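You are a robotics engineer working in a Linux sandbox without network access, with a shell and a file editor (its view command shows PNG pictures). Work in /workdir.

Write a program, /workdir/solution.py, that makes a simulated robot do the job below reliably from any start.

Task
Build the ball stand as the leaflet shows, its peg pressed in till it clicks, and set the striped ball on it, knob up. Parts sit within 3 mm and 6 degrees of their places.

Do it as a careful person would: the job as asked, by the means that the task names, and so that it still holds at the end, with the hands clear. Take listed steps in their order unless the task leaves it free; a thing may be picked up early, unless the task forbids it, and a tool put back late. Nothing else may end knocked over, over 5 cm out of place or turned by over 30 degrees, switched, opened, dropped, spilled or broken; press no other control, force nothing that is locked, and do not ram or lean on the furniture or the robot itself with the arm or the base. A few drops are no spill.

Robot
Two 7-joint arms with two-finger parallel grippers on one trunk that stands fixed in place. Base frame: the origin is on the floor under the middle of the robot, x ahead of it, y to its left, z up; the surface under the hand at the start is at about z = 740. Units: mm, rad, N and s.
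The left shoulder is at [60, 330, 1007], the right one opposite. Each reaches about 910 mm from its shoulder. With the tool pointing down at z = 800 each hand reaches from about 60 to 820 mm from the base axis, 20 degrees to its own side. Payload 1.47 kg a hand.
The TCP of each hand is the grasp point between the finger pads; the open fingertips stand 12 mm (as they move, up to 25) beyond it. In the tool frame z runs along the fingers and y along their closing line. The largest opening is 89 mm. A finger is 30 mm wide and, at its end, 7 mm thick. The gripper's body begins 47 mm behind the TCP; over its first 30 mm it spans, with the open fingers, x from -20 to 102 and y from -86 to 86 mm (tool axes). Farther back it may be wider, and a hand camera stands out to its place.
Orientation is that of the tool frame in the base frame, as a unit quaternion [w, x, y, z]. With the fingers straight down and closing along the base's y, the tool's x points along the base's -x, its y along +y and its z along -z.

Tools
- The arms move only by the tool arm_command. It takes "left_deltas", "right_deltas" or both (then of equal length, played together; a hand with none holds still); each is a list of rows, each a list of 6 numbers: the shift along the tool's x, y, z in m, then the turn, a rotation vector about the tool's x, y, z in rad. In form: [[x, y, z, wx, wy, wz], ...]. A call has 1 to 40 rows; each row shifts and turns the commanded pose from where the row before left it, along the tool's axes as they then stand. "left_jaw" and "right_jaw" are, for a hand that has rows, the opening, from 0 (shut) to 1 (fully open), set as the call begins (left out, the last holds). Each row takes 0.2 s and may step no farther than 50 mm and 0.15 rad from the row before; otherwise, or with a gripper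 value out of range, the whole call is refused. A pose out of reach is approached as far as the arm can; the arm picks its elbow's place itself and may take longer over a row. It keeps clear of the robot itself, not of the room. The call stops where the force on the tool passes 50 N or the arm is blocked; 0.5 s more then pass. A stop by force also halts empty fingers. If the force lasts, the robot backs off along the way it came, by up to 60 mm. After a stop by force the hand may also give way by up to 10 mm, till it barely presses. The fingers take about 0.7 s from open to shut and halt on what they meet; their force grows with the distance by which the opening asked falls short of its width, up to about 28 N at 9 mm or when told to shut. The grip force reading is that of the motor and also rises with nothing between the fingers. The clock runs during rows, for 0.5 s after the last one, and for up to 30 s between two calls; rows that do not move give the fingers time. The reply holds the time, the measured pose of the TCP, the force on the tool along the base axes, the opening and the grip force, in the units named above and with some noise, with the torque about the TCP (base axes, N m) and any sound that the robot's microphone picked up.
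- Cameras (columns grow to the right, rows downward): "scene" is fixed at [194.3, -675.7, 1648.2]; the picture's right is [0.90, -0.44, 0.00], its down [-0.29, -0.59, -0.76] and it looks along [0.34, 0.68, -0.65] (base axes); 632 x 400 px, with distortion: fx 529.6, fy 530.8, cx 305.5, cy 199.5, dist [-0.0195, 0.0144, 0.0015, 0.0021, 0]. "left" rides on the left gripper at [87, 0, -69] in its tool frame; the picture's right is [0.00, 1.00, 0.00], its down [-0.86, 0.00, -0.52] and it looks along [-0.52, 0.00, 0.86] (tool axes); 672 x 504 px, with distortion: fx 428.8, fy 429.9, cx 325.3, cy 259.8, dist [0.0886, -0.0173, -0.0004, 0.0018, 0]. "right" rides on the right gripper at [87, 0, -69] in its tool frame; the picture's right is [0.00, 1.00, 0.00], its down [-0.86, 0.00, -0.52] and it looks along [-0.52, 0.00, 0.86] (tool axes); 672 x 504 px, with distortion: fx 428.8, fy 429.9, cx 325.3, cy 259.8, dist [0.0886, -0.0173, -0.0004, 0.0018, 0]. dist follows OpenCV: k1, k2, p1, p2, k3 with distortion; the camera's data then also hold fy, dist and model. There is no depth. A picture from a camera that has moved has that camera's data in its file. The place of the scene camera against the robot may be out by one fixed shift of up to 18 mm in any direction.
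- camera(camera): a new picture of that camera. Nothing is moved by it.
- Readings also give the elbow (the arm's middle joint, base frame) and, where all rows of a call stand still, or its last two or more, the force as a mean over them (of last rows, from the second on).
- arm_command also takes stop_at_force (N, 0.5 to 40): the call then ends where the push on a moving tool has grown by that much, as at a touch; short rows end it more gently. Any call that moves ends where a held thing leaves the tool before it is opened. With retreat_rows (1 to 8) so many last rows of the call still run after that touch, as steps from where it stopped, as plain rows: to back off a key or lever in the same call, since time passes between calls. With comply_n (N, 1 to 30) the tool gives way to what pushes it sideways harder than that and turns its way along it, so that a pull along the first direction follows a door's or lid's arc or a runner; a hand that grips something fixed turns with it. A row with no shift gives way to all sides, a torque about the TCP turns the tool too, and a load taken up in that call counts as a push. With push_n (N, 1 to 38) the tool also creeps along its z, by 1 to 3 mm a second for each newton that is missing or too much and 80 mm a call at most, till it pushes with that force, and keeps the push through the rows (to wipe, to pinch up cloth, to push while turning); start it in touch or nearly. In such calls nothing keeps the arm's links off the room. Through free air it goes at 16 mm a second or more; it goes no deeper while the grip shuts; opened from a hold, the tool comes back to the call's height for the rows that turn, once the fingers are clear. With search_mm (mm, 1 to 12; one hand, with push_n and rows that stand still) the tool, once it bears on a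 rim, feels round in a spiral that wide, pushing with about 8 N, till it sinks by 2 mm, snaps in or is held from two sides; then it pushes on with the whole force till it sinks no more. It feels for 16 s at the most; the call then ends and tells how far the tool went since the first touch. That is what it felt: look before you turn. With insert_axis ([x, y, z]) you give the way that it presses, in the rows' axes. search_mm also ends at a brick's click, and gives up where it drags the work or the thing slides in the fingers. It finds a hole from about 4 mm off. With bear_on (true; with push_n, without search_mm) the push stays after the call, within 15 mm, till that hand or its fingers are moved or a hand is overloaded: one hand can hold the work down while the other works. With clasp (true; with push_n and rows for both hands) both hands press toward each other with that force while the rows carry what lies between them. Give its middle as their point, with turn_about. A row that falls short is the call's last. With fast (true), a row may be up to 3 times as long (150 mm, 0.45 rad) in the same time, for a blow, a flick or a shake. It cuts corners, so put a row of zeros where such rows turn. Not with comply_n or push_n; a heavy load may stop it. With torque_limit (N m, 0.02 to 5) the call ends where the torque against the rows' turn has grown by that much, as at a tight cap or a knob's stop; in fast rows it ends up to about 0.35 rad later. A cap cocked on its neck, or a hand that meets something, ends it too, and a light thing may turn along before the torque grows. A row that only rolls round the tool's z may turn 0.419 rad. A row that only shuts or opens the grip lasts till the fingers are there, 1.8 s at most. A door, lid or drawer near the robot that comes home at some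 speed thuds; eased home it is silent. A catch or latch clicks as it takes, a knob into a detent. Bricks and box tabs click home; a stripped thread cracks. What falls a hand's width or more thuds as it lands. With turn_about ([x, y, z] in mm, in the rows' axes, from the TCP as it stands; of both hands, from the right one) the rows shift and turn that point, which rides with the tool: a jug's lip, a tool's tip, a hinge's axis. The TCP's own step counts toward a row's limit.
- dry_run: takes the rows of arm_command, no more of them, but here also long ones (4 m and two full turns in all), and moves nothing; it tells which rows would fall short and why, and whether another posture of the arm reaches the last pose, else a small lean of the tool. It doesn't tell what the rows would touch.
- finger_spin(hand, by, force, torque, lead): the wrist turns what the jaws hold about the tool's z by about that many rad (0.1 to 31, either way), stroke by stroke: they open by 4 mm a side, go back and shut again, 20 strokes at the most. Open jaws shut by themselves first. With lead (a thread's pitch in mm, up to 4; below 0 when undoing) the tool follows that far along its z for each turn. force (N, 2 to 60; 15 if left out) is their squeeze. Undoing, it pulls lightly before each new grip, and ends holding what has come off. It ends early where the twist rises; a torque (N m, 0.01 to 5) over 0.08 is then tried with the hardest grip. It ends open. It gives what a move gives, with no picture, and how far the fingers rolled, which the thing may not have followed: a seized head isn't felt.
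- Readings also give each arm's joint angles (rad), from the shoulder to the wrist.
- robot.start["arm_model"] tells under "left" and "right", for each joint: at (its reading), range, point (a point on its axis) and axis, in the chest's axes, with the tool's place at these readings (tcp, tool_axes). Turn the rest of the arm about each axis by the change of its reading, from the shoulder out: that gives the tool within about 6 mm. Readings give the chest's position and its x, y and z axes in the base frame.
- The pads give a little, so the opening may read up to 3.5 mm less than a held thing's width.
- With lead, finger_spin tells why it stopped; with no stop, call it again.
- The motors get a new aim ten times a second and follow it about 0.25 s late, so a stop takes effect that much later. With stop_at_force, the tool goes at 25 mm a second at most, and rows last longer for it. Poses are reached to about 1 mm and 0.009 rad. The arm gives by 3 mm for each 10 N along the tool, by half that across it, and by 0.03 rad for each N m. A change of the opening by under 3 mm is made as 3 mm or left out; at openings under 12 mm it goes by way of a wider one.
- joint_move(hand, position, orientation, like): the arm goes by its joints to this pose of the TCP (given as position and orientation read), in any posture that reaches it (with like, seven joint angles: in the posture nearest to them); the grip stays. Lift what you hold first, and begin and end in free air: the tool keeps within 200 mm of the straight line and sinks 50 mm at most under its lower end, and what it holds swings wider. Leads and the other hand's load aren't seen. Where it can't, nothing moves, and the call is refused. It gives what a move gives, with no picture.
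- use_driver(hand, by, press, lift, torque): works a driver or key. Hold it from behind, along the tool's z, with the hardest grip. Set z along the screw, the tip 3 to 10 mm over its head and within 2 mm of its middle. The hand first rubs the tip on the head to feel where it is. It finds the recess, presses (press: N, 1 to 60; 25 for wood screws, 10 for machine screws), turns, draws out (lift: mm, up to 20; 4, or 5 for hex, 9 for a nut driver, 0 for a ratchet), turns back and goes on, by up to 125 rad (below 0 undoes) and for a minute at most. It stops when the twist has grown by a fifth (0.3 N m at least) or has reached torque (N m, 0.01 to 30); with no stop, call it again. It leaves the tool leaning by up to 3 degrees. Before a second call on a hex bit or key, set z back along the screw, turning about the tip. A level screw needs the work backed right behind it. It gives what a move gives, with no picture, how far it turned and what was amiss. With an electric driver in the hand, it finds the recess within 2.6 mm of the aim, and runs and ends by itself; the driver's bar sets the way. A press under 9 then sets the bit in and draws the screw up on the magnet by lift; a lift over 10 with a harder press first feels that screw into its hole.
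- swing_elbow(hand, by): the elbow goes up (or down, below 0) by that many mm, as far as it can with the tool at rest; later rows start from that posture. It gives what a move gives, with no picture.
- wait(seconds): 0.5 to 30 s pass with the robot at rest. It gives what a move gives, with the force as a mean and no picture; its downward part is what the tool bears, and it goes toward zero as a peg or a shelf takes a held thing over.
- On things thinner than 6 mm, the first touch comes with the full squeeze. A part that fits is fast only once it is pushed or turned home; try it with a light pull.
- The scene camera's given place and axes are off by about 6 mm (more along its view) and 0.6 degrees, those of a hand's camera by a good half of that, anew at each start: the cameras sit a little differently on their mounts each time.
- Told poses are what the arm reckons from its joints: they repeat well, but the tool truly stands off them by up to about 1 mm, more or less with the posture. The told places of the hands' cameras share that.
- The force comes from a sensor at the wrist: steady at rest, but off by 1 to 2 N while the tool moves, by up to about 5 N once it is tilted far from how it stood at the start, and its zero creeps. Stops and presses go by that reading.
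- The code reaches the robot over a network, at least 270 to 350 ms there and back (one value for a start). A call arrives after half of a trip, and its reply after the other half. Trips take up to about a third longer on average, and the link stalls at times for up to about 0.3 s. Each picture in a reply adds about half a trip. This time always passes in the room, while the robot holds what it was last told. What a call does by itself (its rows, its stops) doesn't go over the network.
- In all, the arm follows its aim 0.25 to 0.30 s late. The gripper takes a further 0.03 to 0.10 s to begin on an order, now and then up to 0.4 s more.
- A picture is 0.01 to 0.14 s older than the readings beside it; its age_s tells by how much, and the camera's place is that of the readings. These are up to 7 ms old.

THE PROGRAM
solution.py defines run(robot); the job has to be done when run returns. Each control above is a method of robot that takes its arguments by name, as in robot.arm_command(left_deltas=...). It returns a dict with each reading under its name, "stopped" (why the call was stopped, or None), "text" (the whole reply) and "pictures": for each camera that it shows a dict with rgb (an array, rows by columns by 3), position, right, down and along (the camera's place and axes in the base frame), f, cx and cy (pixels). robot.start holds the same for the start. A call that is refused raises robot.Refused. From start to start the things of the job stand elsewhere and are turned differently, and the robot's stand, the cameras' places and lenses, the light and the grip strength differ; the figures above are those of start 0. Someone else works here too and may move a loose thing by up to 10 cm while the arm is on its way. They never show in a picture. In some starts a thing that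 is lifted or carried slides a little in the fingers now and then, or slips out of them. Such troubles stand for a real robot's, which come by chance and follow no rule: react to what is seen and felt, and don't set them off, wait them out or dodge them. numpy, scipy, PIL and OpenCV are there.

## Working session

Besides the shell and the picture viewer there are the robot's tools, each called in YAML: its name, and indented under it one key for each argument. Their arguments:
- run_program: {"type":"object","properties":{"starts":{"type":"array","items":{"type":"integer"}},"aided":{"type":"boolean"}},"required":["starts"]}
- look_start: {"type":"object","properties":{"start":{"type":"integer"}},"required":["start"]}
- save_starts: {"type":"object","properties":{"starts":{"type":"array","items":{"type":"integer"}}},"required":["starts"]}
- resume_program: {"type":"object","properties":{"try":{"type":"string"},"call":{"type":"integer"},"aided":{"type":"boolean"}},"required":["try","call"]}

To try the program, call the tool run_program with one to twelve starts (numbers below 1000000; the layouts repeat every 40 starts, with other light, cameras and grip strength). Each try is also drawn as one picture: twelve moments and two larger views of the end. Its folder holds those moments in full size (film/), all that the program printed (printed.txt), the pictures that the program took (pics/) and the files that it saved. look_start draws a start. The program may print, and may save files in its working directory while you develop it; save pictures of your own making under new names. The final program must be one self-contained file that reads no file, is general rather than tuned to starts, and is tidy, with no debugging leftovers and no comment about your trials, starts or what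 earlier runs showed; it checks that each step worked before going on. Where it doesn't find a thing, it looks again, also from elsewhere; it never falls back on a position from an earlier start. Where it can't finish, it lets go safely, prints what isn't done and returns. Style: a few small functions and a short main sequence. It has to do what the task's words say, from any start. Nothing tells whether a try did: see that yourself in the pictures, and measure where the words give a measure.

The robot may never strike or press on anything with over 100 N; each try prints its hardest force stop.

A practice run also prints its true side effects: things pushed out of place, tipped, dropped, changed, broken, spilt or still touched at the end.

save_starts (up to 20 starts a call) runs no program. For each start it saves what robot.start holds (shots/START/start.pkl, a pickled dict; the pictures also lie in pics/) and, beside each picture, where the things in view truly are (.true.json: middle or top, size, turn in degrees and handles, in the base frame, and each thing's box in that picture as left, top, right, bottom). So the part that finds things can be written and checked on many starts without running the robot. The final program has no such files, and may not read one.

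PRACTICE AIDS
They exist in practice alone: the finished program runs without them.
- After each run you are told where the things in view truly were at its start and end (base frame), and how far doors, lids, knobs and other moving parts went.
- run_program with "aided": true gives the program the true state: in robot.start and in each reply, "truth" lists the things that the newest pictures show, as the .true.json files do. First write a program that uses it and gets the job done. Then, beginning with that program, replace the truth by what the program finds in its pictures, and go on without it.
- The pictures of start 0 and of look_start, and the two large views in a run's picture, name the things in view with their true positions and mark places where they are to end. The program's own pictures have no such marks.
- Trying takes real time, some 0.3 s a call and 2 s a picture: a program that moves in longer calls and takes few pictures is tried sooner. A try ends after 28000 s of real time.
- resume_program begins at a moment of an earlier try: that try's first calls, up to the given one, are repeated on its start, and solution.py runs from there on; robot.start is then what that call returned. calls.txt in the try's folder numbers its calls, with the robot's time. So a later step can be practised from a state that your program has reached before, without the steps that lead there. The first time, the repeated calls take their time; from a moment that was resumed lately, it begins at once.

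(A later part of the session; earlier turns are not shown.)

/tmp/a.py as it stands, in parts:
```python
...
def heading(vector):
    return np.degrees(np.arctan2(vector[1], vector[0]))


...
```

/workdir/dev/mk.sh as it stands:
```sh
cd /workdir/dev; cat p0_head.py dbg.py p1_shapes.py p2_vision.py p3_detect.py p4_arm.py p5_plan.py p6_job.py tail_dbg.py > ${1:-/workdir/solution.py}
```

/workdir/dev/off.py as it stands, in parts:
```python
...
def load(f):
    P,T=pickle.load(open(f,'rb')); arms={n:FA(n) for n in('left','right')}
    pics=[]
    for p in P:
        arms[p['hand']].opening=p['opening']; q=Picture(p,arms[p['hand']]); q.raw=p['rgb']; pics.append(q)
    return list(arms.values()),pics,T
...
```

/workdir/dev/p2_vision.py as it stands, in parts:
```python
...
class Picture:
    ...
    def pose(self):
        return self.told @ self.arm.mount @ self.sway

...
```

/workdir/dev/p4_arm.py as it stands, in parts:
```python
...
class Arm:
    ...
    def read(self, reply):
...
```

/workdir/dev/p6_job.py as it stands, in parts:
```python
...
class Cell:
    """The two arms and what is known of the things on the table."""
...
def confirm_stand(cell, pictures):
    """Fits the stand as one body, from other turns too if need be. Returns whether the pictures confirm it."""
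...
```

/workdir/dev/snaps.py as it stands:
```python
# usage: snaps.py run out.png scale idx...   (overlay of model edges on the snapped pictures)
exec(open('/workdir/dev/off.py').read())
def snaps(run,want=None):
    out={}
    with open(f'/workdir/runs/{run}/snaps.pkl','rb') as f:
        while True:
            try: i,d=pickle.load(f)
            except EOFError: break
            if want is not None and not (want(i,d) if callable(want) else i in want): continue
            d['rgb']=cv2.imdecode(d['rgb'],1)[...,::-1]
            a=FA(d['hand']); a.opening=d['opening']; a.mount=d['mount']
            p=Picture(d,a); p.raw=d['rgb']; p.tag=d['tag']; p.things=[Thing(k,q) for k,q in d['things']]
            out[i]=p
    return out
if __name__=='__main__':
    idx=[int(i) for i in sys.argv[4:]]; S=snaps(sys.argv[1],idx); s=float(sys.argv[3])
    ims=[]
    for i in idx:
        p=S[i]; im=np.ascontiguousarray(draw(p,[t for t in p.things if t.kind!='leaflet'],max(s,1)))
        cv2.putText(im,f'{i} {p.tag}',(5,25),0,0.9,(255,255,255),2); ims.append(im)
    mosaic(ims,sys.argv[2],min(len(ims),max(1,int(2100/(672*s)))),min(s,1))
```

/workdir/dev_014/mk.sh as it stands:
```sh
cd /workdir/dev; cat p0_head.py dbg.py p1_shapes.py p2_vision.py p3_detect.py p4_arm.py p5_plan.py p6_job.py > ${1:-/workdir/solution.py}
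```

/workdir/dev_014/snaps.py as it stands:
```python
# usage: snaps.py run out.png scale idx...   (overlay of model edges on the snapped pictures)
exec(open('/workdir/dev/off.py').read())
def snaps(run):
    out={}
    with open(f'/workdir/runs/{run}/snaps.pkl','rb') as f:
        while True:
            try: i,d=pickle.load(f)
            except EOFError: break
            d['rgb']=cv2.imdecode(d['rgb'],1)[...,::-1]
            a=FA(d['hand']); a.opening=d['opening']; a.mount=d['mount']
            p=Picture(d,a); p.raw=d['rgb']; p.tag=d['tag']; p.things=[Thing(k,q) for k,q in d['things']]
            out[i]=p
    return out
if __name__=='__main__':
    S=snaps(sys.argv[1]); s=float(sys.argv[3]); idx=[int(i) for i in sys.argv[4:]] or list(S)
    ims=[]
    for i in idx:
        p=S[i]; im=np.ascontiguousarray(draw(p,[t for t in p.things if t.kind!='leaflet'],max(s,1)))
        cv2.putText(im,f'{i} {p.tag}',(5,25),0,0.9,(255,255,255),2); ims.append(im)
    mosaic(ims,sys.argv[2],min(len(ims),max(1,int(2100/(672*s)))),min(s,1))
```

View /workdir/v/m.png

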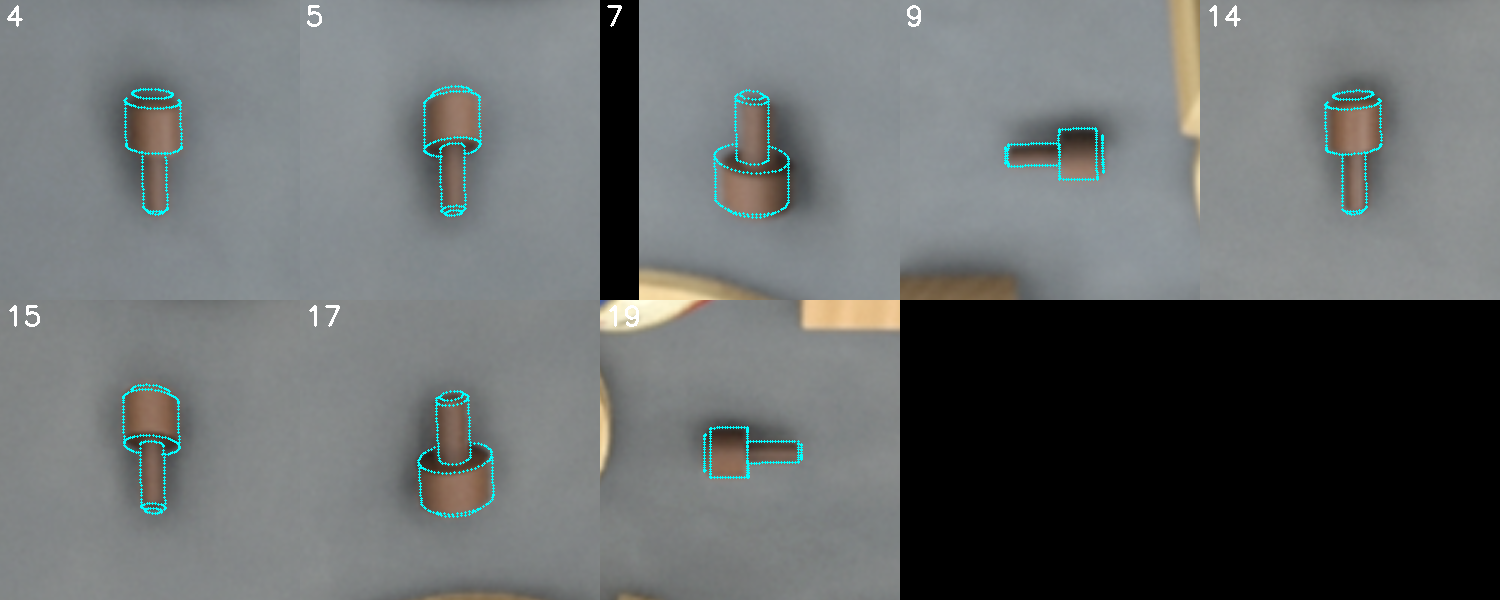

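```bash
cd /workdir/dev; cat > /tmp/t.py <<'EOF'
exec(open('snaps.py').read().split("if __name__")[0])
for f in ['p4_arm','p5_plan','p6_job']: exec(compile(open(f+'.py').read(),f,'exec'))
LOG=lambda *a:None
run='027_start253'
tags=[]
with open(f'/workdir/runs/{run}/snaps.pkl','rb') as f:
    while True:
        try: i,d=pickle.load(f)
        except EOFError: break
        tags.append((i,d['tag']))
last=max(i for i,t in tags if t=='after'); print(last,[t for t in tags if last-3<t[0]<last+3])
S=snaps(run,lambda i,d:last<=i<=last+20)
things=S[last].things; pics=[S[i] for i in range(last+1,last+21)]
c=Cell.__new__(Cell); c.things=things; c.clicked=True
c.stand=[t for k in ('lower rail','cross rail','peg','post','top ring','ball') for t in things if t.kind==k]
print('before',heading(c.stand[0].pose[:3,0])); t0=time.process_time()
_fit=fit
def fit(*a,**k):
    r=_fit(*a,**k); print(round(float(r),2),round(heading(c.stand[0].pose[:3,0]),1),round(time.process_time()-t0)); return r
print(confirm_stand(c,pics))
EOF
python /tmp/t.py
```

```text
185 [(183, 'aim'), (184, 'aim'), (185, 'after'), (186, 'survey'), (187, 'survey'), (186, 'survey'), (187, 'survey')]
before 58.611357007700924
0.48 59.9 11
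0.41 67.8 20
0.8 44.2 33
True
```

```bash
cd /workdir; sh dev/mk.sh; python -c "import ast;ast.parse(open('solution.py').read())"
```

```text
(no output)
```

run_program:
  starts: [277,253,280,281,283,285,286,288,290,292,295,297]
  aided: true

```text
start 277: the program ran to its end; ended at 697 s after 332 calls; force stops 0; side effects: none; picture: runs/028_start277/film.png
truly, at the start (base frame, mm): lower rail middle [447.0, 87.0, 752.0], turned -141.0 degrees; cross rail middle [576.0, 80.0, 752.0], turned 98.0 degrees; slotted post middle [471.0, 238.0, 782.0], turned -12.0 degrees; slotted post middle [546.0, 287.0, 782.0], turned -100.0 degrees; slotted post middle [589.0, 221.0, 782.0], turned -98.0 degrees; slotted post middle [629.0, 242.0, 782.0], turned 21.0 degrees; top ring middle [706.0, -169.0, 745.0], turned -49.0 degrees; striped ball middle [653.0, -155.0, 811.0], turned 164.0 degrees; locking peg middle [660.0, 16.0, 748.0], turned -178.0 degrees; peg block middle [525.0, -105.0, 752.0], turned -90.0 degrees; cork ring middle [575.0, -265.0, 747.0], turned -90.0 degrees
truly, at the end (base frame, mm): lower rail middle [410.0, 40.0, 752.0], turned -135.0 degrees; cross rail middle [410.0, 40.0, 752.0], turned 135.0 degrees; slotted post middle [372.0, 2.0, 782.0], turned -135.0 degrees; slotted post middle [449.0, 2.0, 782.0], turned -45.0 degrees; slotted post middle [372.0, 78.0, 782.0], turned -45.0 degrees; top ring middle [410.0, 40.0, 819.0], turned -135.0 degrees; striped ball middle [410.0, 40.0, 869.0], turned -166.0 degrees; cork ring middle [575.0, -265.0, 747.0], turned -90.0 degrees
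The stand is built and the ball sits on it.

start 253: the program ran to its end; ended at 1169 s after 501 calls; force stops 0; side effects: none; picture: runs/028_start253/film.png
truly, at the start (base frame, mm): lower rail middle [690.0, 25.0, 752.0], turned 40.0 degrees; cross rail middle [434.0, 239.0, 752.0], turned -56.0 degrees; slotted post middle [603.0, 139.0, 782.0], turned -1.0 degrees; slotted post middle [558.0, 160.0, 782.0], turned -58.0 degrees; slotted post middle [704.0, 161.0, 782.0], turned -97.0 degrees; slotted post middle [613.0, 263.0, 782.0], turned 21.0 degrees; top ring middle [835.0, -220.0, 745.0], turned 35.0 degrees; striped ball middle [828.0, -418.0, 781.0], turned 161.0 degrees; locking peg middle [512.0, 113.0, 748.0], turned -44.0 degrees; peg block middle [525.0, -155.0, 752.0], turned -90.0 degrees; cork ring middle [575.0, -315.0, 747.0], turned -90.0 degrees; leaflet middle [894.0, 209.0, 873.0], turned -91.0 degrees
truly, at the end (base frame, mm): lower rail middle [410.0, -12.0, 752.0], turned 44.0 degrees; cross rail middle [410.0, -13.0, 752.0], turned -46.0 degrees; slotted post middle [449.0, 25.0, 782.0], turned 44.0 degrees; slotted post middle [447.0, -51.0, 782.0], turned -46.0 degrees; slotted post middle [371.0, -49.0, 782.0], turned -136.0 degrees; top ring middle [410.0, -12.0, 819.0], turned 44.0 degrees; striped ball middle [410.0, -12.0, 869.0], turned -64.0 degrees; cork ring middle [575.0, -315.0, 747.0], turned -90.0 degrees; peg block middle [525.0, -155.0, 752.0], turned -90.0 degrees
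Setback: the post slipped out of the fingers.
Setback: no grasp brings the ball to its place as things lie.
The stand is built and the ball sits on it.

start 280: the program ran to its end; ended at 1072 s after 477 calls; force stops 0; side effects: none; picture: runs/028_start280/film.png
truly, at the start (base frame, mm): lower rail middle [616.0, 132.0, 752.0], turned 19.0 degrees; cross rail middle [487.0, 150.0, 752.0], turned 78.0 degrees; slotted post middle [593.0, 197.0, 782.0], turned 15.0 degrees; slotted post middle [438.0, 300.0, 782.0], turned -117.0 degrees; slotted post middle [642.0, 213.0, 782.0], turned -109.0 degrees; slotted post middle [510.0, 322.0, 782.0], turned 32.0 degrees; top ring middle [676.0, -31.0, 745.0], turned -166.0 degrees; striped ball middle [633.0, -163.0, 801.0], turned 1.0 degrees; locking peg middle [811.0, -45.0, 748.0], turned -109.0 degrees; peg block middle [525.0, -105.0, 752.0], turned -90.0 degrees; cork ring middle [575.0, -265.0, 747.0], turned -90.0 degrees
truly, at the end (base frame, mm): lower rail middle [384.0, -220.0, 752.0], turned -134.0 degrees; cross rail middle [385.0, -220.0, 752.0], turned 136.0 degrees; slotted post middle [347.0, -259.0, 782.0], turned -134.0 degrees; slotted post middle [424.0, -257.0, 782.0], turned 136.0 degrees; slotted post middle [346.0, -182.0, 782.0], turned 136.0 degrees; slotted post middle [422.0, -181.0, 782.0], turned -134.0 degrees; top ring middle [385.0, -220.0, 819.0], turned 136.0 degrees; striped ball middle [385.0, -220.0, 869.0], turned 1.0 degrees; cork ring middle [575.0, -265.0, 747.0], turned -90.0 degrees
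Setback: the post slipped out of the fingers.
Setback: the post slipped out of the fingers.
The stand is built and the ball sits on it.

start 281: the program ran to its end; ended at 969 s after 418 calls; force stops 0; side effects: none; picture: runs/028_start281/film.png
truly, at the start (base frame, mm): lower rail middle [498.0, -101.0, 752.0], turned -79.0 degrees; cross rail middle [514.0, 159.0, 752.0], turned 43.0 degrees; slotted post middle [643.0, 142.0, 782.0], turned 17.0 degrees; slotted post middle [747.0, 172.0, 782.0], turned -118.0 degrees; slotted post middle [616.0, 98.0, 782.0], turned -55.0 degrees; slotted post middle [588.0, 296.0, 782.0], turned -33.0 degrees; top ring middle [837.0, -160.0, 745.0], turned -119.0 degrees; striped ball middle [684.0, -5.0, 801.0], turned 112.0 degrees; locking peg middle [701.0, 146.0, 748.0], turned 72.0 degrees; peg block middle [575.0, -105.0, 752.0], turned -90.0 degrees; cork ring middle [625.0, -265.0, 747.0], turned -90.0 degrees
truly, at the end (base frame, mm): lower rail middle [401.0, -44.0, 752.0], turned 43.0 degrees; cross rail middle [402.0, -44.0, 752.0], turned -47.0 degrees; slotted post middle [439.0, -83.0, 782.0], turned -47.0 degrees; slotted post middle [365.0, -4.0, 782.0], turned 133.0 degrees; slotted post middle [441.0, -7.0, 782.0], turned 43.0 degrees; top ring middle [402.0, -44.0, 819.0], turned -47.0 degrees
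Setback: the lower rail slipped out of the fingers.
The stand is built and the ball sits on it.

start 283: the program ran to its end; ended at 763 s after 347 calls; force stops 0; side effects: none; picture: runs/028_start283/film.png
truly, at the start (base frame, mm): lower rail middle [439.0, 30.0, 752.0], turned -13.0 degrees; cross rail middle [558.0, 333.0, 752.0], turned -17.0 degrees; slotted post middle [557.0, 178.0, 782.0], turned 11.0 degrees; slotted post middle [459.0, 144.0, 782.0], turned -92.0 degrees; slotted post middle [520.0, 208.0, 782.0], turned -78.0 degrees; slotted post middle [518.0, 143.0, 782.0], turned -25.0 degrees; top ring middle [703.0, -203.0, 745.0], turned 177.0 degrees; striped ball middle [410.0, -238.0, 801.0], turned -162.0 degrees; locking peg middle [683.0, -47.0, 748.0], turned 43.0 degrees; peg block middle [525.0, -155.0, 752.0], turned -90.0 degrees; cork ring middle [575.0, -315.0, 747.0], turned -90.0 degrees; leaflet middle [814.0, 303.0, 873.0], turned -97.0 degrees
truly, at the end (base frame, mm): lower rail middle [412.0, -13.0, 752.0], turned -45.0 degrees; cross rail middle [412.0, -13.0, 752.0], turned 45.0 degrees; slotted post middle [450.0, 25.0, 782.0], turned 46.0 degrees; slotted post middle [374.0, -52.0, 782.0], turned -135.0 degrees; slotted post middle [373.0, 25.0, 782.0], turned -45.0 degrees; slotted post middle [450.0, -51.0, 782.0], turned -45.0 degrees; top ring middle [413.0, -13.0, 819.0], turned -135.0 degrees; striped ball middle [413.0, -13.0, 869.0], turned -147.0 degrees; locking peg middle [412.0, -13.0, 762.0], turned -71.0 degrees; cork ring middle [575.0, -315.0, 747.0], turned -90.0 degrees; peg block middle [525.0, -155.0, 752.0], turned -90.0 degrees
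The stand is built and the ball sits on it.

start 285: the program ran to its end; ended at 963 s after 418 calls; force stops 0; side effects: none; picture: runs/028_start285/film.png
truly, at the start (base frame, mm): lower rail middle [549.0, 93.0, 752.0], turned 135.0 degrees; cross rail middle [458.0, 279.0, 752.0], turned 48.0 degrees; slotted post middle [644.0, 181.0, 782.0], turned -25.0 degrees; slotted post middle [530.0, 380.0, 782.0], turned -72.0 degrees; slotted post middle [552.0, 216.0, 782.0], turned -84.0 degrees; slotted post middle [675.0, 227.0, 782.0], turned 37.0 degrees; top ring middle [765.0, -83.0, 745.0], turned -39.0 degrees; striped ball middle [383.0, -25.0, 801.0], turned -71.0 degrees; locking peg middle [642.0, 116.0, 748.0], turned 126.0 degrees; peg block middle [525.0, -55.0, 752.0], turned -90.0 degrees; cork ring middle [575.0, -215.0, 747.0], turned -90.0 degrees; leaflet middle [859.0, 285.0, 873.0], turned -89.0 degrees
truly, at the end (base frame, mm): lower rail middle [393.0, -221.0, 752.0], turned 45.0 degrees; cross rail middle [393.0, -221.0, 752.0], turned -45.0 degrees; slotted post middle [431.0, -260.0, 782.0], turned -45.0 degrees; slotted post middle [431.0, -183.0, 782.0], turned -135.0 degrees; slotted post middle [354.0, -259.0, 782.0], turned -135.0 degrees; top ring middle [394.0, -221.0, 819.0], turned -45.0 degrees; striped ball middle [394.0, -221.0, 869.0], turned -85.0 degrees; cork ring middle [575.0, -215.0, 747.0], turned -90.0 degrees
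Setback: the post slipped out of the fingers.
The stand is built and the ball sits on it.

start 286: the program ran to its end; ended at 717 s after 333 calls; force stops 0; side effects: none; picture: runs/028_start286/film.png
truly, at the start (base frame, mm): lower rail middle [437.0, 23.0, 752.0], turned 171.0 degrees; cross rail middle [602.0, 322.0, 752.0], turned -152.0 degrees; slotted post middle [593.0, 190.0, 782.0], turned -19.0 degrees; slotted post middle [451.0, 253.0, 782.0], turned -116.0 degrees; slotted post middle [514.0, 112.0, 782.0], turned -59.0 degrees; slotted post middle [771.0, 121.0, 782.0], turned 5.0 degrees; top ring middle [632.0, 85.0, 745.0], turned 87.0 degrees; striped ball middle [662.0, -124.0, 801.0], turned 155.0 degrees; locking peg middle [479.0, -261.0, 748.0], turned -4.0 degrees; peg block middle [525.0, -155.0, 752.0], turned -90.0 degrees; leaflet middle [907.0, 238.0, 873.0], turned -94.0 degrees; cork ring middle [575.0, -315.0, 747.0], turned -90.0 degrees
truly, at the end (base frame, mm): lower rail middle [411.0, -13.0, 752.0], turned 135.0 degrees; cross rail middle [411.0, -13.0, 752.0], turned -135.0 degrees; slotted post middle [373.0, -51.0, 782.0], turned -135.0 degrees; slotted post middle [373.0, 26.0, 782.0], turned 135.0 degrees; slotted post middle [449.0, -51.0, 782.0], turned -45.0 degrees; slotted post middle [449.0, 26.0, 782.0], turned 45.0 degrees; top ring middle [411.0, -13.0, 819.0], turned 45.0 degrees; striped ball middle [411.0, -13.0, 869.0], turned -160.0 degrees; cork ring middle [575.0, -315.0, 747.0], turned -90.0 degrees; peg block middle [525.0, -155.0, 752.0], turned -90.0 degrees
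The stand is built and the ball sits on it.

start 288: the program ran to its end; ended at 661 s after 309 calls; force stops 0; side effects: none; picture: runs/028_start288/film.png
truly, at the start (base frame, mm): lower rail middle [650.0, 97.0, 752.0], turned -103.0 degrees; cross rail middle [488.0, 60.0, 752.0], turned -68.0 degrees; slotted post middle [571.0, 155.0, 782.0], turned -21.0 degrees; slotted post middle [542.0, 239.0, 782.0], turned -116.0 degrees; slotted post middle [636.0, 209.0, 782.0], turned -71.0 degrees; slotted post middle [530.0, 369.0, 782.0], turned -8.0 degrees; top ring middle [717.0, -127.0, 745.0], turned -99.0 degrees; striped ball middle [575.0, -215.0, 809.0], turned -90.0 degrees; locking peg middle [427.0, -223.0, 748.0], turned 78.0 degrees; cork ring middle [575.0, -215.0, 747.0], turned -90.0 degrees; peg block middle [525.0, -55.0, 752.0], turned -90.0 degrees
truly, at the end (base frame, mm): lower rail middle [382.0, 262.0, 752.0], turned 45.0 degrees; cross rail middle [383.0, 262.0, 752.0], turned -45.0 degrees; slotted post middle [421.0, 224.0, 782.0], turned -45.0 degrees; slotted post middle [420.0, 300.0, 782.0], turned -135.0 degrees; top ring middle [383.0, 263.0, 819.0], turned -45.0 degrees
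The stand is built and the ball sits on it.

start 290: the program ran to its end; ended at 904 s after 409 calls; force stops 0; side effects: none; picture: runs/028_start290/film.png
truly, at the start (base frame, mm): lower rail middle [520.0, 206.0, 752.0], turned -28.0 degrees; cross rail middle [548.0, 69.0, 752.0], turned -83.0 degrees; slotted post middle [717.0, 172.0, 782.0], turned 15.0 degrees; slotted post middle [504.0, 306.0, 782.0], turned -81.0 degrees; slotted post middle [629.0, 124.0, 782.0], turned -120.0 degrees; slotted post middle [678.0, 257.0, 782.0], turned 3.0 degrees; top ring middle [802.0, -61.0, 745.0], turned -1.0 degrees; striped ball middle [707.0, -135.0, 801.0], turned -162.0 degrees; locking peg middle [466.0, -8.0, 748.0], turned -6.0 degrees; peg block middle [575.0, -105.0, 752.0], turned -90.0 degrees; cork ring middle [625.0, -265.0, 747.0], turned -90.0 degrees
truly, at the end (base frame, mm): lower rail middle [381.0, 131.0, 752.0], turned 45.0 degrees; cross rail middle [382.0, 131.0, 752.0], turned -45.0 degrees; slotted post middle [344.0, 169.0, 782.0], turned -45.0 degrees; slotted post middle [420.0, 169.0, 782.0], turned -135.0 degrees; top ring middle [381.0, 131.0, 819.0], turned 45.0 degrees; striped ball middle [381.0, 131.0, 869.0], turned -177.0 degrees
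Setback: the peg is not where it should be.
The stand is built and the ball sits on it.

start 292: the program ran to its end; ended at 1193 s after 529 calls; force stops 0; side effects: none; picture: runs/028_start292/film.png
truly, at the start (base frame, mm): lower rail middle [515.0, 29.0, 752.0], turned -100.0 degrees; cross rail middle [654.0, -17.0, 752.0], turned -139.0 degrees; slotted post middle [519.0, 208.0, 782.0], turned 10.0 degrees; slotted post middle [590.0, 167.0, 782.0], turned -92.0 degrees; slotted post middle [601.0, 106.0, 782.0], turned -98.0 degrees; slotted post middle [535.0, 272.0, 782.0], turned 12.0 degrees; top ring middle [726.0, -198.0, 745.0], turned -9.0 degrees; striped ball middle [461.0, -310.0, 809.0], turned -93.0 degrees; locking peg middle [424.0, 9.0, 748.0], turned 8.0 degrees; peg block middle [525.0, -155.0, 752.0], turned -90.0 degrees; cork ring middle [461.0, -310.0, 747.0], turned -93.0 degrees
truly, at the end (base frame, mm): lower rail middle [386.0, 151.0, 752.0], turned 45.0 degrees; cross rail middle [387.0, 151.0, 752.0], turned -45.0 degrees; slotted post middle [424.0, 189.0, 782.0], turned 45.0 degrees; slotted post middle [349.0, 189.0, 782.0], turned 135.0 degrees; slotted post middle [424.0, 112.0, 782.0], turned -45.0 degrees; top ring middle [386.0, 151.0, 819.0], turned 45.0 degrees; striped ball middle [386.0, 151.0, 869.0], turned -63.0 degrees; cork ring middle [461.0, -310.0, 747.0], turned -93.0 degrees; peg block middle [525.0, -155.0, 752.0], turned -90.0 degrees
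Setback: the cross rail slipped out of the fingers.
Setback: the post slipped out of the fingers.
The stand is built and the ball sits on it.

start 295: the program ran to its end; ended at 1931 s after 752 calls; force stops 0; side effects: none; picture: runs/028_start295/film.png
truly, at the start (base frame, mm): lower rail middle [639.0, 366.0, 752.0], turned -145.0 degrees; cross rail middle [690.0, 192.0, 752.0], turned 76.0 degrees; slotted post middle [463.0, 91.0, 782.0], turned 7.0 degrees; slotted post middle [459.0, 151.0, 782.0], turned -110.0 degrees; slotted post middle [623.0, 196.0, 782.0], turned -78.0 degrees; slotted post middle [576.0, 169.0, 782.0], turned 13.0 degrees; top ring middle [694.0, -198.0, 745.0], turned -99.0 degrees; striped ball middle [671.0, -60.0, 801.0], turned 99.0 degrees; locking peg middle [393.0, 85.0, 748.0], turned -35.0 degrees; peg block middle [525.0, -155.0, 752.0], turned -90.0 degrees; cork ring middle [575.0, -315.0, 747.0], turned -90.0 degrees
truly, at the end (base frame, mm): lower rail middle [380.0, -69.0, 752.0], turned 45.0 degrees; cross rail middle [380.0, -70.0, 752.0], turned 135.0 degrees; slotted post middle [381.0, 200.0, 782.0], turned 0.0 degrees; slotted post middle [461.0, 101.0, 782.0], turned 0.0 degrees; slotted post middle [623.0, 196.0, 782.0], turned -78.0 degrees; slotted post middle [576.0, 169.0, 782.0], turned 13.0 degrees; top ring middle [694.0, -198.0, 745.0], turned -99.0 degrees; striped ball middle [671.0, -60.0, 801.0], turned 99.0 degrees; locking peg middle [457.0, -37.0, 748.0], turned 146.0 degrees; cork ring middle [575.0, -315.0, 747.0], turned -90.0 degrees; peg block middle [525.0, -155.0, 752.0], turned -90.0 degrees
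Setback: the peg slipped out of the fingers.
Setback: the peg slipped out of the fingers.
Setback: no grasp brings the peg to its place as things lie.
Setback: no grasp brings the peg to its place as things lie.
Setback: no grasp brings the peg to its place as things lie.
Setback: no grasp brings the peg to its place as things lie.
Setback: no grasp brings the peg to its place as things lie.
Setback: no grasp brings the peg to its place as things lie.
Setback: no grasp brings the peg to its place as things lie.
Setback: no grasp brings the peg to its place as things lie.
Setback: no grasp brings the peg to its place as things lie.
Not done: peg, post, post, post, post, top ring, ball

start 297: the program ran to its end; ended at 857 s after 378 calls; force stops 0; side effects: none; picture: runs/028_start297/film.png
truly, at the start (base frame, mm): lower rail middle [389.0, 76.0, 752.0], turned 116.0 degrees; cross rail middle [388.0, -125.0, 752.0], turned -91.0 degrees; slotted post middle [531.0, 68.0, 782.0], turned -6.0 degrees; slotted post middle [594.0, 271.0, 782.0], turned -63.0 degrees; slotted post middle [586.0, 117.0, 782.0], turned -76.0 degrees; slotted post middle [638.0, 283.0, 782.0], turned -6.0 degrees; top ring middle [723.0, -121.0, 745.0], turned 108.0 degrees; striped ball middle [573.0, -348.0, 809.0], turned -81.0 degrees; locking peg middle [540.0, -19.0, 748.0], turned 40.0 degrees; peg block middle [525.0, -155.0, 752.0], turned -90.0 degrees; cork ring middle [573.0, -348.0, 747.0], turned -81.0 degrees
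truly, at the end (base frame, mm): lower rail middle [381.0, 112.0, 752.0], turned -136.0 degrees; cross rail middle [381.0, 111.0, 752.0], turned -46.0 degrees; slotted post middle [420.0, 149.0, 782.0], turned 44.0 degrees; slotted post middle [343.0, 150.0, 782.0], turned -46.0 degrees; top ring middle [382.0, 112.0, 819.0], turned 134.0 degrees; striped ball middle [382.0, 112.0, 869.0], turned -22.0 degrees; peg block middle [525.0, -155.0, 752.0], turned -90.0 degrees
Setback: the peg is not where it should be.
The stand is built and the ball sits on it.
```

```bash
cd /workdir/dev; grep -E "MOVE|TROUBLE|LOST|THING (peg|lower|cross|post)|hold |held " ../runs/028_start295/log.txt | cut -c1-170 | sed -n 1,90p
```

```text
1189 THING lower rail [638.78 365.72 740.01] yaw 35.4 tilt 0.0 new | vs truth [-0.2 -0.3  0. ] yaw 0.4 tilt 0.0/0.0
1189 THING cross rail [689.57 191.43 740.  ] yaw 76.3 tilt 0.0 new | vs truth [-0.4 -0.6  0. ] yaw 0.3 tilt 0.0/0.0
1189 THING post [462.93  90.52 740.  ] yaw 7.0 tilt 0.0 new | vs truth [-0.1 -0.5  0. ] yaw -0.0 tilt 0.0/0.0
1189 THING post [622.72 195.91 740.01] yaw -78.1 tilt 0.0 new | vs truth [-0.3 -0.1  0. ] yaw -0.1 tilt 0.0/0.0
1189 THING post [458.84 150.86 740.01] yaw 69.5 tilt 0.0 new | vs truth [-0.2 -0.1  0. ] yaw -0.5 tilt 0.0/0.0
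1189 THING post [575.5  168.88 740.01] yaw 12.5 tilt 0.0 new | vs truth [-0.5 -0.1  0. ] yaw -0.5 tilt 0.0/0.0
1189 THING peg [378.94  94.03 748.  ] yaw 144.0 tilt 90.0 new | vs truth [-0.  -0.8  0. ] yaw -1.0 tilt 90.0/91.0
1237 MOVE lower rail left final cost 0.0 [639. 366. 740.] tilt 0 lean 0 -> [380. -70. 740.] tilt 0 lean 0
1294 hold [-0.2  -0.23 -0.11  0.46  0.12  0.19]
1319 held 0.75 | vs truth [ 0.8 -1.3  0.5] yaw 0.2 tilt 0.3/0.0
1328 held 0.79 | vs truth [-0.1 -1.2  0.4] yaw 0.2 tilt 0.3/0.0
1396 MOVE cross rail left final cost 2.3 [690. 191. 740.] tilt 0 lean 0 -> [380. -71. 740.] tilt 0 lean 0
1435 hold [ 0.1  -0.47 -0.19  0.05  0.01  0.39]
1447 held 0.86 | vs truth [-0.1 -1.1 -0.6] yaw -0.1 tilt 2.5/2.0
1454 held 0.89 | vs truth [ 0.4 -1.2 -0.6] yaw 0.4 tilt 0.3/1.0
1521 MOVE peg left stop cost 2.3 [379.  94. 748.] tilt 90 lean 0 -> [530.  17. 748.] tilt 90 lean 0
1552 hold [-0.61 -0.4  -0.22  0.    0.12  0.01]
1566 held 0.66 | vs truth [ 0.3 -0.3 -0.7] yaw 8.8 tilt 90.2/91.0
1576 held 0.59 | vs truth [ 0.3 -0.2  0. ] yaw 18.6 tilt 90.2/91.0
1609 MOVE peg right final cost 15.9 [526.  17. 748.] tilt 90 lean 50 -> [380. -71. 754.] tilt 0 lean 40
1640 hold [-0.65 -0.05  0.58  0.03  0.01 -0.02]
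1649 LOST peg time_s: 310.8
stopped in row 12 (right hand): the held thing left the tool; the commanded pose is now the measured one
1653 TROUBLE the peg slipped out of the fingers
1895 THING lower rail [380.24 -69.98 739.99] yaw 45.5 tilt 0.0  | vs truth [ 0.2 -1.  -0. ] yaw 0.5 tilt 0.0/0.0
1895 THING cross rail [380.39 -70.24 739.99] yaw 135.5 tilt 0.0  | vs truth [ 0.4 -0.2 -0. ] yaw 0.5 tilt 0.0/0.0
1895 THING post [462.87  90.24 740.  ] yaw 7.1 tilt 0.0  | vs truth [-0.1 -0.8  0. ] yaw 0.1 tilt 0.0/0.0
1895 THING post [622.83 195.88 740.01] yaw -78.1 tilt 0.0  | vs truth [-0.2 -0.1  0. ] yaw -0.1 tilt 0.0/0.0
1895 THING post [458.86 150.67 740.  ] yaw 69.8 tilt 0.0  | vs truth [-0.1 -0.3  0. ] yaw -0.2 tilt 0.0/0.0
1895 THING post [575.58 168.67 740.01] yaw 13.0 tilt 0.0  | vs truth [-0.4 -0.3  0. ] yaw 0.0 tilt 0.0/0.0
1895 THING peg [423.62  18.44 748.  ] yaw 118.5 tilt 90.0 new | vs truth [-0.  -0.5  0. ] yaw -0.5 tilt 90.0/91.0
1960 MOVE peg right stop cost 13.9 [424.  18. 748.] tilt 90 lean 0 -> [542.  12. 748.] tilt 90 lean 0
1986 hold [ 0.83 -0.   -0.45 -0.   -0.08  0.  ]
2022 MOVE peg right final cost 15.8 [542.  13. 748.] tilt 90 lean 50 -> [380. -70. 754.] tilt 0 lean 40
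2044 hold [-0.14 -0.86  1.19  0.09 -0.04 -0.07]
2050 LOST peg time_s: 498.8
stopped in row 10 (right hand): the held thing left the tool; the commanded pose is now the measured one
2054 TROUBLE the peg slipped out of the fingers
2224 THING lower rail [380.13 -70.03 739.99] yaw 45.5 tilt 0.0  | vs truth [ 0.1 -1.  -0. ] yaw 0.5 tilt 0.0/0.0
2224 THING cross rail [380.29 -70.29 739.99] yaw 135.5 tilt 0.0  | vs truth [ 0.3 -0.3 -0. ] yaw 0.5 tilt 0.0/0.0
2224 THING post [462.8   90.3  740.01] yaw 7.2 tilt 0.0  | vs truth [-0.2 -0.7  0. ] yaw 0.2 tilt 0.0/0.0
2224 THING post [622.78 195.81 740.01] yaw -78.0 tilt 0.0  | vs truth [-0.2 -0.2  0. ] yaw 0.0 tilt 0.0/0.0
2224 THING post [458.82 150.72 740.01] yaw 69.4 tilt 0.0  | vs truth [-0.2 -0.3  0. ] yaw -0.6 tilt 0.0/0.0
2224 THING post [575.47 168.63 740.01] yaw 13.0 tilt 0.0  | vs truth [-0.5 -0.4  0. ] yaw 0.0 tilt 0.0/0.0
2224 THING peg [447.63 -51.56 748.  ] yaw -120.4 tilt 90.0 new | vs truth [-0.3 -0.   0. ] yaw 3.6 tilt 90.0/91.0
2296 MOVE post left stop cost 0.0 [463.  90. 740.] tilt 0 lean 0 -> [550.  50. 740.] tilt 0 lean 0
2339 hold [-0.52 -0.47 -0.05 -0.31 -0.31  0.01]
2346 held 0.81 | vs truth [-0.5 -0.4 -0. ] yaw 0.2 tilt 0.3/0.0
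2351 held 0.81 | vs truth [-0.2 -0.5 -0.5] yaw 0.2 tilt 0.3/0.0
2485 MOVE post right stop cost 0.0 [551.  50. 740.] tilt 0 lean 0 -> [ 390. -240.  740.] tilt 0 lean 0
2523 hold [-0.09 -0.08 -0.11  0.19 -0.01  0.01]
2531 held 0.78 | vs truth [ 0.4  0.1 -0.2] yaw 0.1 tilt 0.2/0.0
2536 held 0.78 | vs truth [ 0.1  0.6 -0.3] yaw 0.1 tilt 0.2/0.0
2602 MOVE post left stop cost 0.0 [459. 151. 740.] tilt 0 lean 0 -> [460. 100. 740.] tilt 0 lean 0
2640 hold [ 0.13 -0.62  0.18 -0.68  0.06 -0.01]
2650 held 0.8 | vs truth [-0.3 -1.3 -0.3] yaw -0.2 tilt 0.1/0.0
2655 held 0.84 | vs truth [-0.4 -1.4  0.2] yaw -0.2 tilt 0.1/0.0
2712 MOVE post left stop cost 0.0 [460. 101. 740.] tilt 0 lean 0 -> [390. 100. 740.] tilt 0 lean 0
2755 hold [ 0.32 -0.26 -0.28  0.31  0.28  0.01]
2763 held 0.82 | vs truth [-0.2 -0.6  0. ] yaw -0.2 tilt 0.4/0.0
2770 held 0.83 | vs truth [-0.  -0.7  0.4] yaw -0.2 tilt 0.4/0.0
2857 MOVE post left stop cost 0.0 [390. 100. 740.] tilt 0 lean 0 -> [460. 100. 740.] tilt 0 lean 0
2896 hold [-0.92 -0.62  0.03 -0.71 -0.18  0.01]
2903 held 0.82 | vs truth [-0.8 -0.9 -0.2] yaw 0.2 tilt 0.6/1.0
2909 held 0.83 | vs truth [-0.2 -0.6 -0.4] yaw 0.2 tilt 0.2/0.0
2973 MOVE post right stop cost 0.0 [ 390. -240.  740.] tilt 0 lean 0 -> [380. 200. 740.] tilt 0 lean 0
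3021 hold [-0.36 -0.35  0.28 -0.43 -0.08 -0.02]
3034 held 0.83 | vs truth [ 0.4  0.6 -0.4] yaw -0.1 tilt 0.2/0.0
3041 held 0.84 | vs truth [-0.9  0.  -0.4] yaw -0.1 tilt 0.2/0.0
3097 TROUBLE no grasp brings the peg to its place as things lie
3271 THING lower rail [380.26 -69.95 740.  ] yaw 45.5 tilt 0.0  | vs truth [ 0.3 -1.  -0. ] yaw 0.5 tilt 0.0/0.0
3271 THING cross rail [380.41 -70.21 740.  ] yaw 135.5 tilt 0.0  | vs truth [ 0.4 -0.2 -0. ] yaw 0.5 tilt 0.0/0.0
3271 THING post [380.85 199.51 740.  ] yaw -179.7 tilt 0.0  | vs truth [-0.1 -0.5  0. ] yaw 0.3 tilt 0.0/0.0
3271 THING post [622.85 195.75 740.02] yaw -77.9 tilt 0.0  | vs truth [-0.2 -0.2  0. ] yaw 0.1 tilt 0.0/0.0
3271 THING post [461.36 100.71 740.  ] yaw -179.6 tilt 0.0  | vs truth [ 0.4 -0.3  0. ] yaw 0.4 tilt 0.0/0.0
3271 THING post [575.57 168.56 740.02] yaw 13.1 tilt 0.0  | vs truth [-0.4 -0.4  0. ] yaw 0.1 tilt 0.0/0.0
3271 THING peg [447.85 -51.54 748.  ] yaw -120.9 tilt 90.0  | vs truth [-0.2  0.1  0. ] yaw 3.1 tilt 90.0/91.0
3313 TROUBLE no grasp brings the peg to its place as things lie
3481 THING lower rail [380.28 -69.93 740.  ] yaw 45.4 tilt 0.0  | vs truth [ 0.3 -0.9  0. ] yaw 0.4 tilt 0.0/0.0
3481 THING cross rail [380.43 -70.19 740.  ] yaw 135.4 tilt 0.0  | vs truth [ 0.4 -0.2  0. ] yaw 0.4 tilt 0.0/0.0
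3481 THING post [380.81 199.36 740.  ] yaw -179.7 tilt 0.0  | vs truth [-0.2 -0.6  0. ] yaw 0.3 tilt 0.0/0.0
3481 THING post [622.82 195.62 740.02] yaw -77.9 tilt 0.0  | vs truth [-0.2 -0.4  0. ] yaw 0.1 tilt 0.0/0.0
3481 THING post [461.41 100.49 740.  ] yaw -179.4 tilt 0.0  | vs truth [ 0.4 -0.5  0. ] yaw 0.6 tilt 0.0/0.0
3481 THING post [575.55 168.4  740.02] yaw 12.9 tilt 0.0  | vs truth [-0.4 -0.6  0. ] yaw -0.1 tilt 0.0/0.0
3481 THING peg [447.9  -51.53 748.  ] yaw -121.0 tilt 90.0  | vs truth [-0.2  0.1  0. ] yaw 3.0 tilt 90.0/91.0
3523 TROUBLE no grasp brings the peg to its place as things lie
3700 THING lower rail [380.19 -70.01 740.01] yaw 45.4 tilt 0.0  | vs truth [ 0.2 -1.   0. ] yaw 0.4 tilt 0.0/0.0
3700 THING cross rail [380.34 -70.27 740.01] yaw 135.5 tilt 0.0  | vs truth [ 0.3 -0.3  0. ] yaw 0.5 tilt 0.0/0.0
3700 THING post [380.86 199.4  740.  ] yaw -179.9 tilt 0.0  | vs truth [-0.1 -0.6  0. ] yaw 0.1 tilt 0.0/0.0
3700 THING post [622.83 195.72 740.03] yaw -77.8 tilt 0.0  | vs truth [-0.2 -0.3  0. ] yaw 0.2 tilt 0.0/0.0
```

View /workdir/runs/028_start295/film.png

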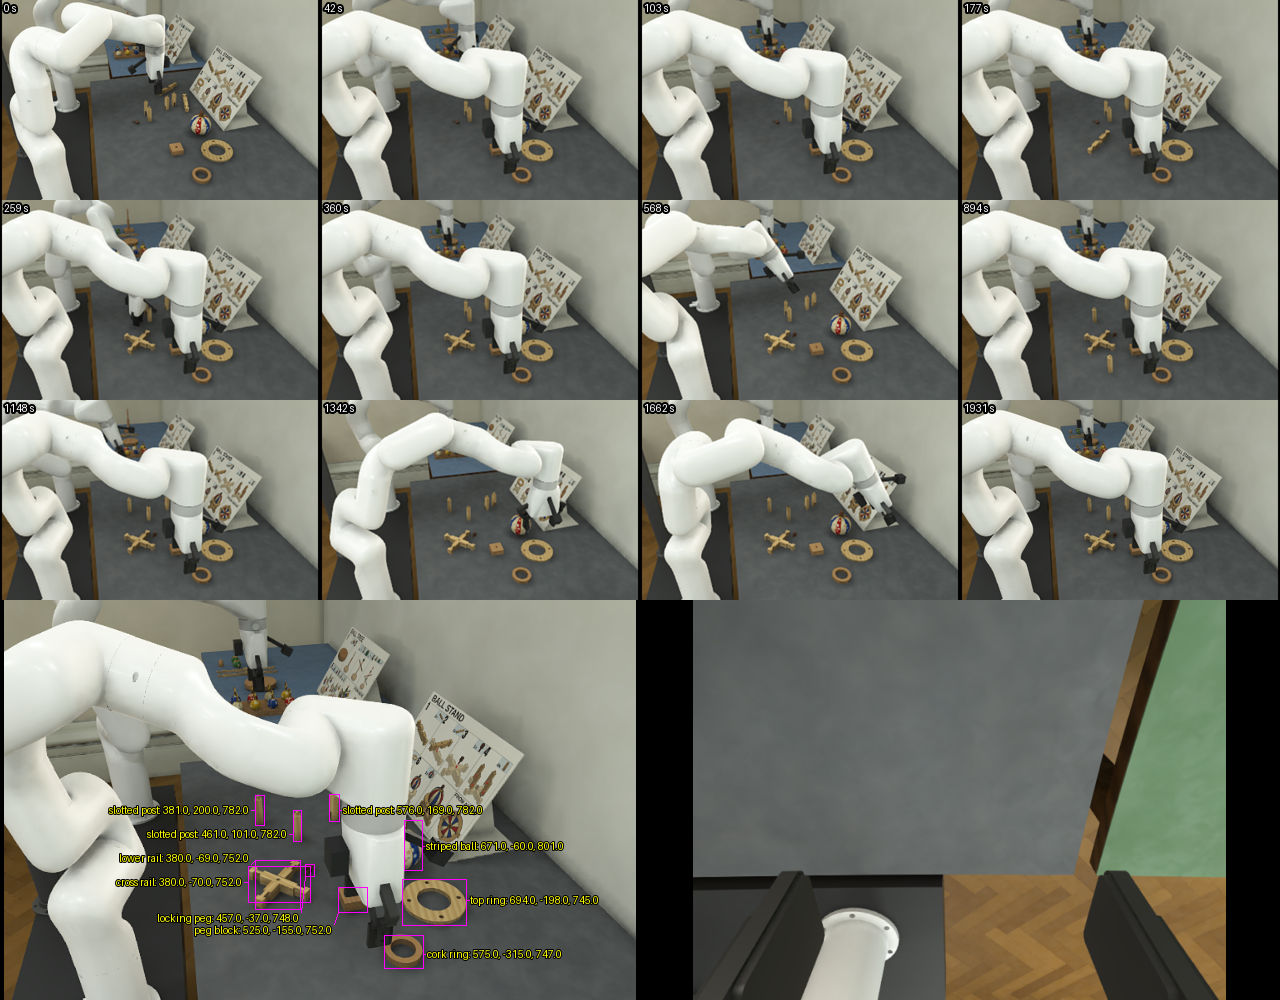

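```bash
cd /workdir/dev; cat simdrop.py; sed -n 1,60p sim.py; grep -E "picture (0|19)$|find |mount|THING leaf" ../runs/028_start295/log.txt | head -18 | cut -c1-80; grep -E "picture (0|19)$|mount|THING leaf" ../runs/027_start277/log.txt | head -5 | cut -c1-80; for r in ../runs/028_*; do tail -1 $r/log.txt | cut -c1-6; done | xargs
```

```text
# planner on random drop states: python simdrop.py seed count kinds...
import sys
args=sys.argv[1:]; sys.argv=sys.argv[:1]
exec(open('/workdir/dev/sim.py').read().split("if __name__")[0])
rng=np.random.default_rng(int(args[0])); kinds=[a.replace('_',' ') for a in args[2:]]
LAY=[0,1,3,4,5,6,7,10,15,18,19,20,22,25,26,29]
for n in range(int(args[1])):
    s=int(rng.choice(LAY)); kind=kinds[n%len(kinds)]; t0=time.time(); cell=Cell(R(s)); cell.things=layout(s); out=[]
    if any(k in PINCHES for k in missing(cell.things)): continue
    for _ in range(25):
        to_do=take_stock(cell)
        if (kind=='lower rail') or to_do[0][0]==kind and cell.site is not None and (kind!='post' or len(to_do)<=3+n%3): break
        work_on(cell,*to_do[0])
    part=[t for t in cell.of(kind) if t not in cell.stand or kind=='lower rail'][0]
    while True:
        rests=RESTS[kind][1:] if kind in('post','ball') else RESTS[kind]
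        part.pose=on_table(rng.uniform(340,760),rng.uniform(-380,380),rng.uniform(0,360))@rests[rng.integers(len(rests))]
        g=nearness(part.surface,cell.obstacles(part)).min()
        if 0.3<g<4: break
    near=min((t for t in cell.things if t is not part),key=lambda t:nearness(part.surface,[t.solid]).min())
    desc='%d %s at %s tilt %d by %s%s'%(s,kind,part.middle[:2].round(),round(tilt(part.pose)),near.kind,'*'*(near in cell.stand))
    state=[(t.kind,t.pose.copy()) for t in cell.things]; out=[]; cell.shifted=[]
    try:
        for _ in range(12):
            to_do=take_stock(cell)
            if part in cell.stand and (kind!='lower rail' or out) or not to_do: r='ok'; break
            work_on(cell,*to_do[0])
        else: r='LOOP'
    except Trouble as e: r='FAIL'
    if r!='ok': pickle.dump((s,state,cell.clicked,cell.site),open('/workdir/v/drop_%s_%d.pkl'%(args[0],n),'wb'))
    print(n,r,desc,'%.0fs'%(time.time()-t0),' '.join(out),flush=True)
# planning only, on the true layouts
import sys,os,pickle,glob,time
os.chdir('/workdir/v'); os.system('sh /workdir/dev/mk.sh /workdir/v/sol.py'); exec(compile(open('/workdir/v/sol.py').read(),'/workdir/v/sol.py','exec'))
sys.path.insert(0,'/workdir'); import truthlib
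def layout(s):
    out=[]; T=truthlib.things(s)
    for t in T:
        k=KIND.get(t['name'])
        if k is None or any(o.kind==k and np.linalg.norm(o.c-t['centre'])<3 for o in out): continue
        th=Thing(k,on_table(*t['centre'][:2],t['yaw'])@RESTS[k][0]); th.c=np.array(t['centre'])
        if k=='leaflet':
            if abs(t['centre'][1])>450: continue
            th.pose=on_table(*t['centre'][:2],t['yaw']+90)@shift(-96)@RESTS[k][0]
        if k=='ball':
            if '-b' in sys.argv: print(s,t)
            th.pose=shift(*t['centre'])@turn(Z,BALLYAW.get(s,t['yaw']))@turn(Y,t['tilt'])@shift(z=-13)
        out.append(th)
    return out
BALLYAW={13:-74,14:-112,31:-135,33:-100,9:-115,34:-55,35:-170}
class R:
    Refused=KeyError
    def __init__(s,n): s.start=truthlib.start(n)
Arm.reaches=lambda *a:True
def transfer(cell,m):
    a,b=m.pick@m.grasp.pose,m.place@m.grasp.pose
    m.thing.pose=m.place
    out.append('%s%s%s%.0f'%({'lower rail':'L','cross rail':'C','peg':'g','post':'p','top ring':'R','ball':'B'}[m.thing.kind],m.arm.name[0],'' if m.target.final else '~',m.cost)+('(%d>%d)'%(round(tilt(m.pick)),round(tilt(m.place))) if m.thing.kind=='ball' else ''))
def build(cell):
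    for _ in range(25):
        to_do=take_stock(cell)
        if not to_do: return
        work_on(cell,*to_do[0])
def press_peg(cell,peg,cross): peg.pose=raised(cross.pose,5); cell.clicked=True
def track(*a,**k): pass
def travel(*a,**k): pass
Arm.go=Arm.approach=Arm.play=Arm.look=SNAP=lambda *a,**k:None
if __name__=='__main__':
  for s in [int(a) for a in sys.argv[1:] if a[0]!='-']:
    t0=time.time(); cell=Cell(R(s)); cell.things=layout(s); out=[]; miss=missing(cell.things)
    if any(k in PINCHES for k in miss): print(s,'no truth for',miss); continue
    try:
        exec(os.environ.get('EDIT','')); build(cell); r='ok' if not take_stock(cell) else 'LOOP'
    except Trouble as e: r='FAIL %s'%e
    print(s,r,miss or '','%.0fs'%(time.time()-t0),cell.of('lower rail')[0].pose[:2,3].round(),' '.join(out),flush=True)
  23 picture 0
 186 picture 19
 207 find leaflet try_out 3 0.91 [840.32 132.83 872.09]
 218 find sphere try_out 9 0.89 [673.22 -62.01 788.65]
 238 find top ring try_out 9 0.93 [ 693.35 -200.77  745.  ]
 265 find lower rail try_out 3 0.83 [635.83 366.45 752.  ]
 309 find cross rail try_out 3 0.81 [690.44 188.38 752.  ]
 327 find block try_out 2 0.95 [ 524.32 -152.47  752.  ]
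 342 find cork ring try_out 1 0.91 [ 575.46 -312.2   747.  ]
 393 find post try_out 18 0.84 [460.37  91.22 782.  ]
 446 find post try_out 18 0.84 [618.68 193.73 782.  ]
 489 find post try_out 12 0.83 [458.98 149.71 782.  ]
 521 find post try_out 6 0.82 [578.36 167.91 782.  ]
 545 find peg try_out 4 0.76 [390.79  84.02 748.  ]
 791 mount [-0.43 -1.53  4.79  0.12  0.11 -0.11]
 791 mount [-0.07 -0.28  1.3  -0.25 -0.37  0.22]
1189 THING leaflet [775.08 130.17 740.  ] yaw 2.3 tilt 27.0 new | vs truth [-28.
1877 find peg try_out 8 0.74 [431.86   3.47 748.  ]
  14 picture 0
 110 picture 19
 343 mount [-1.99  1.48 -1.1   0.32 -0.51  0.21]
 343 mount [-2.36 -0.04 -3.07  0.   -0.16 -0.28]
 544 THING leaflet [728.38 224.31 740.  ] yaw 8.2 tilt 27.0 new | vs truth [-28.
3156 T 2404 T 2988 T 2821 T 2398 T 2776 T 2449 T 2345 T 2645 T 3234 T 4880 T 2586 T
```

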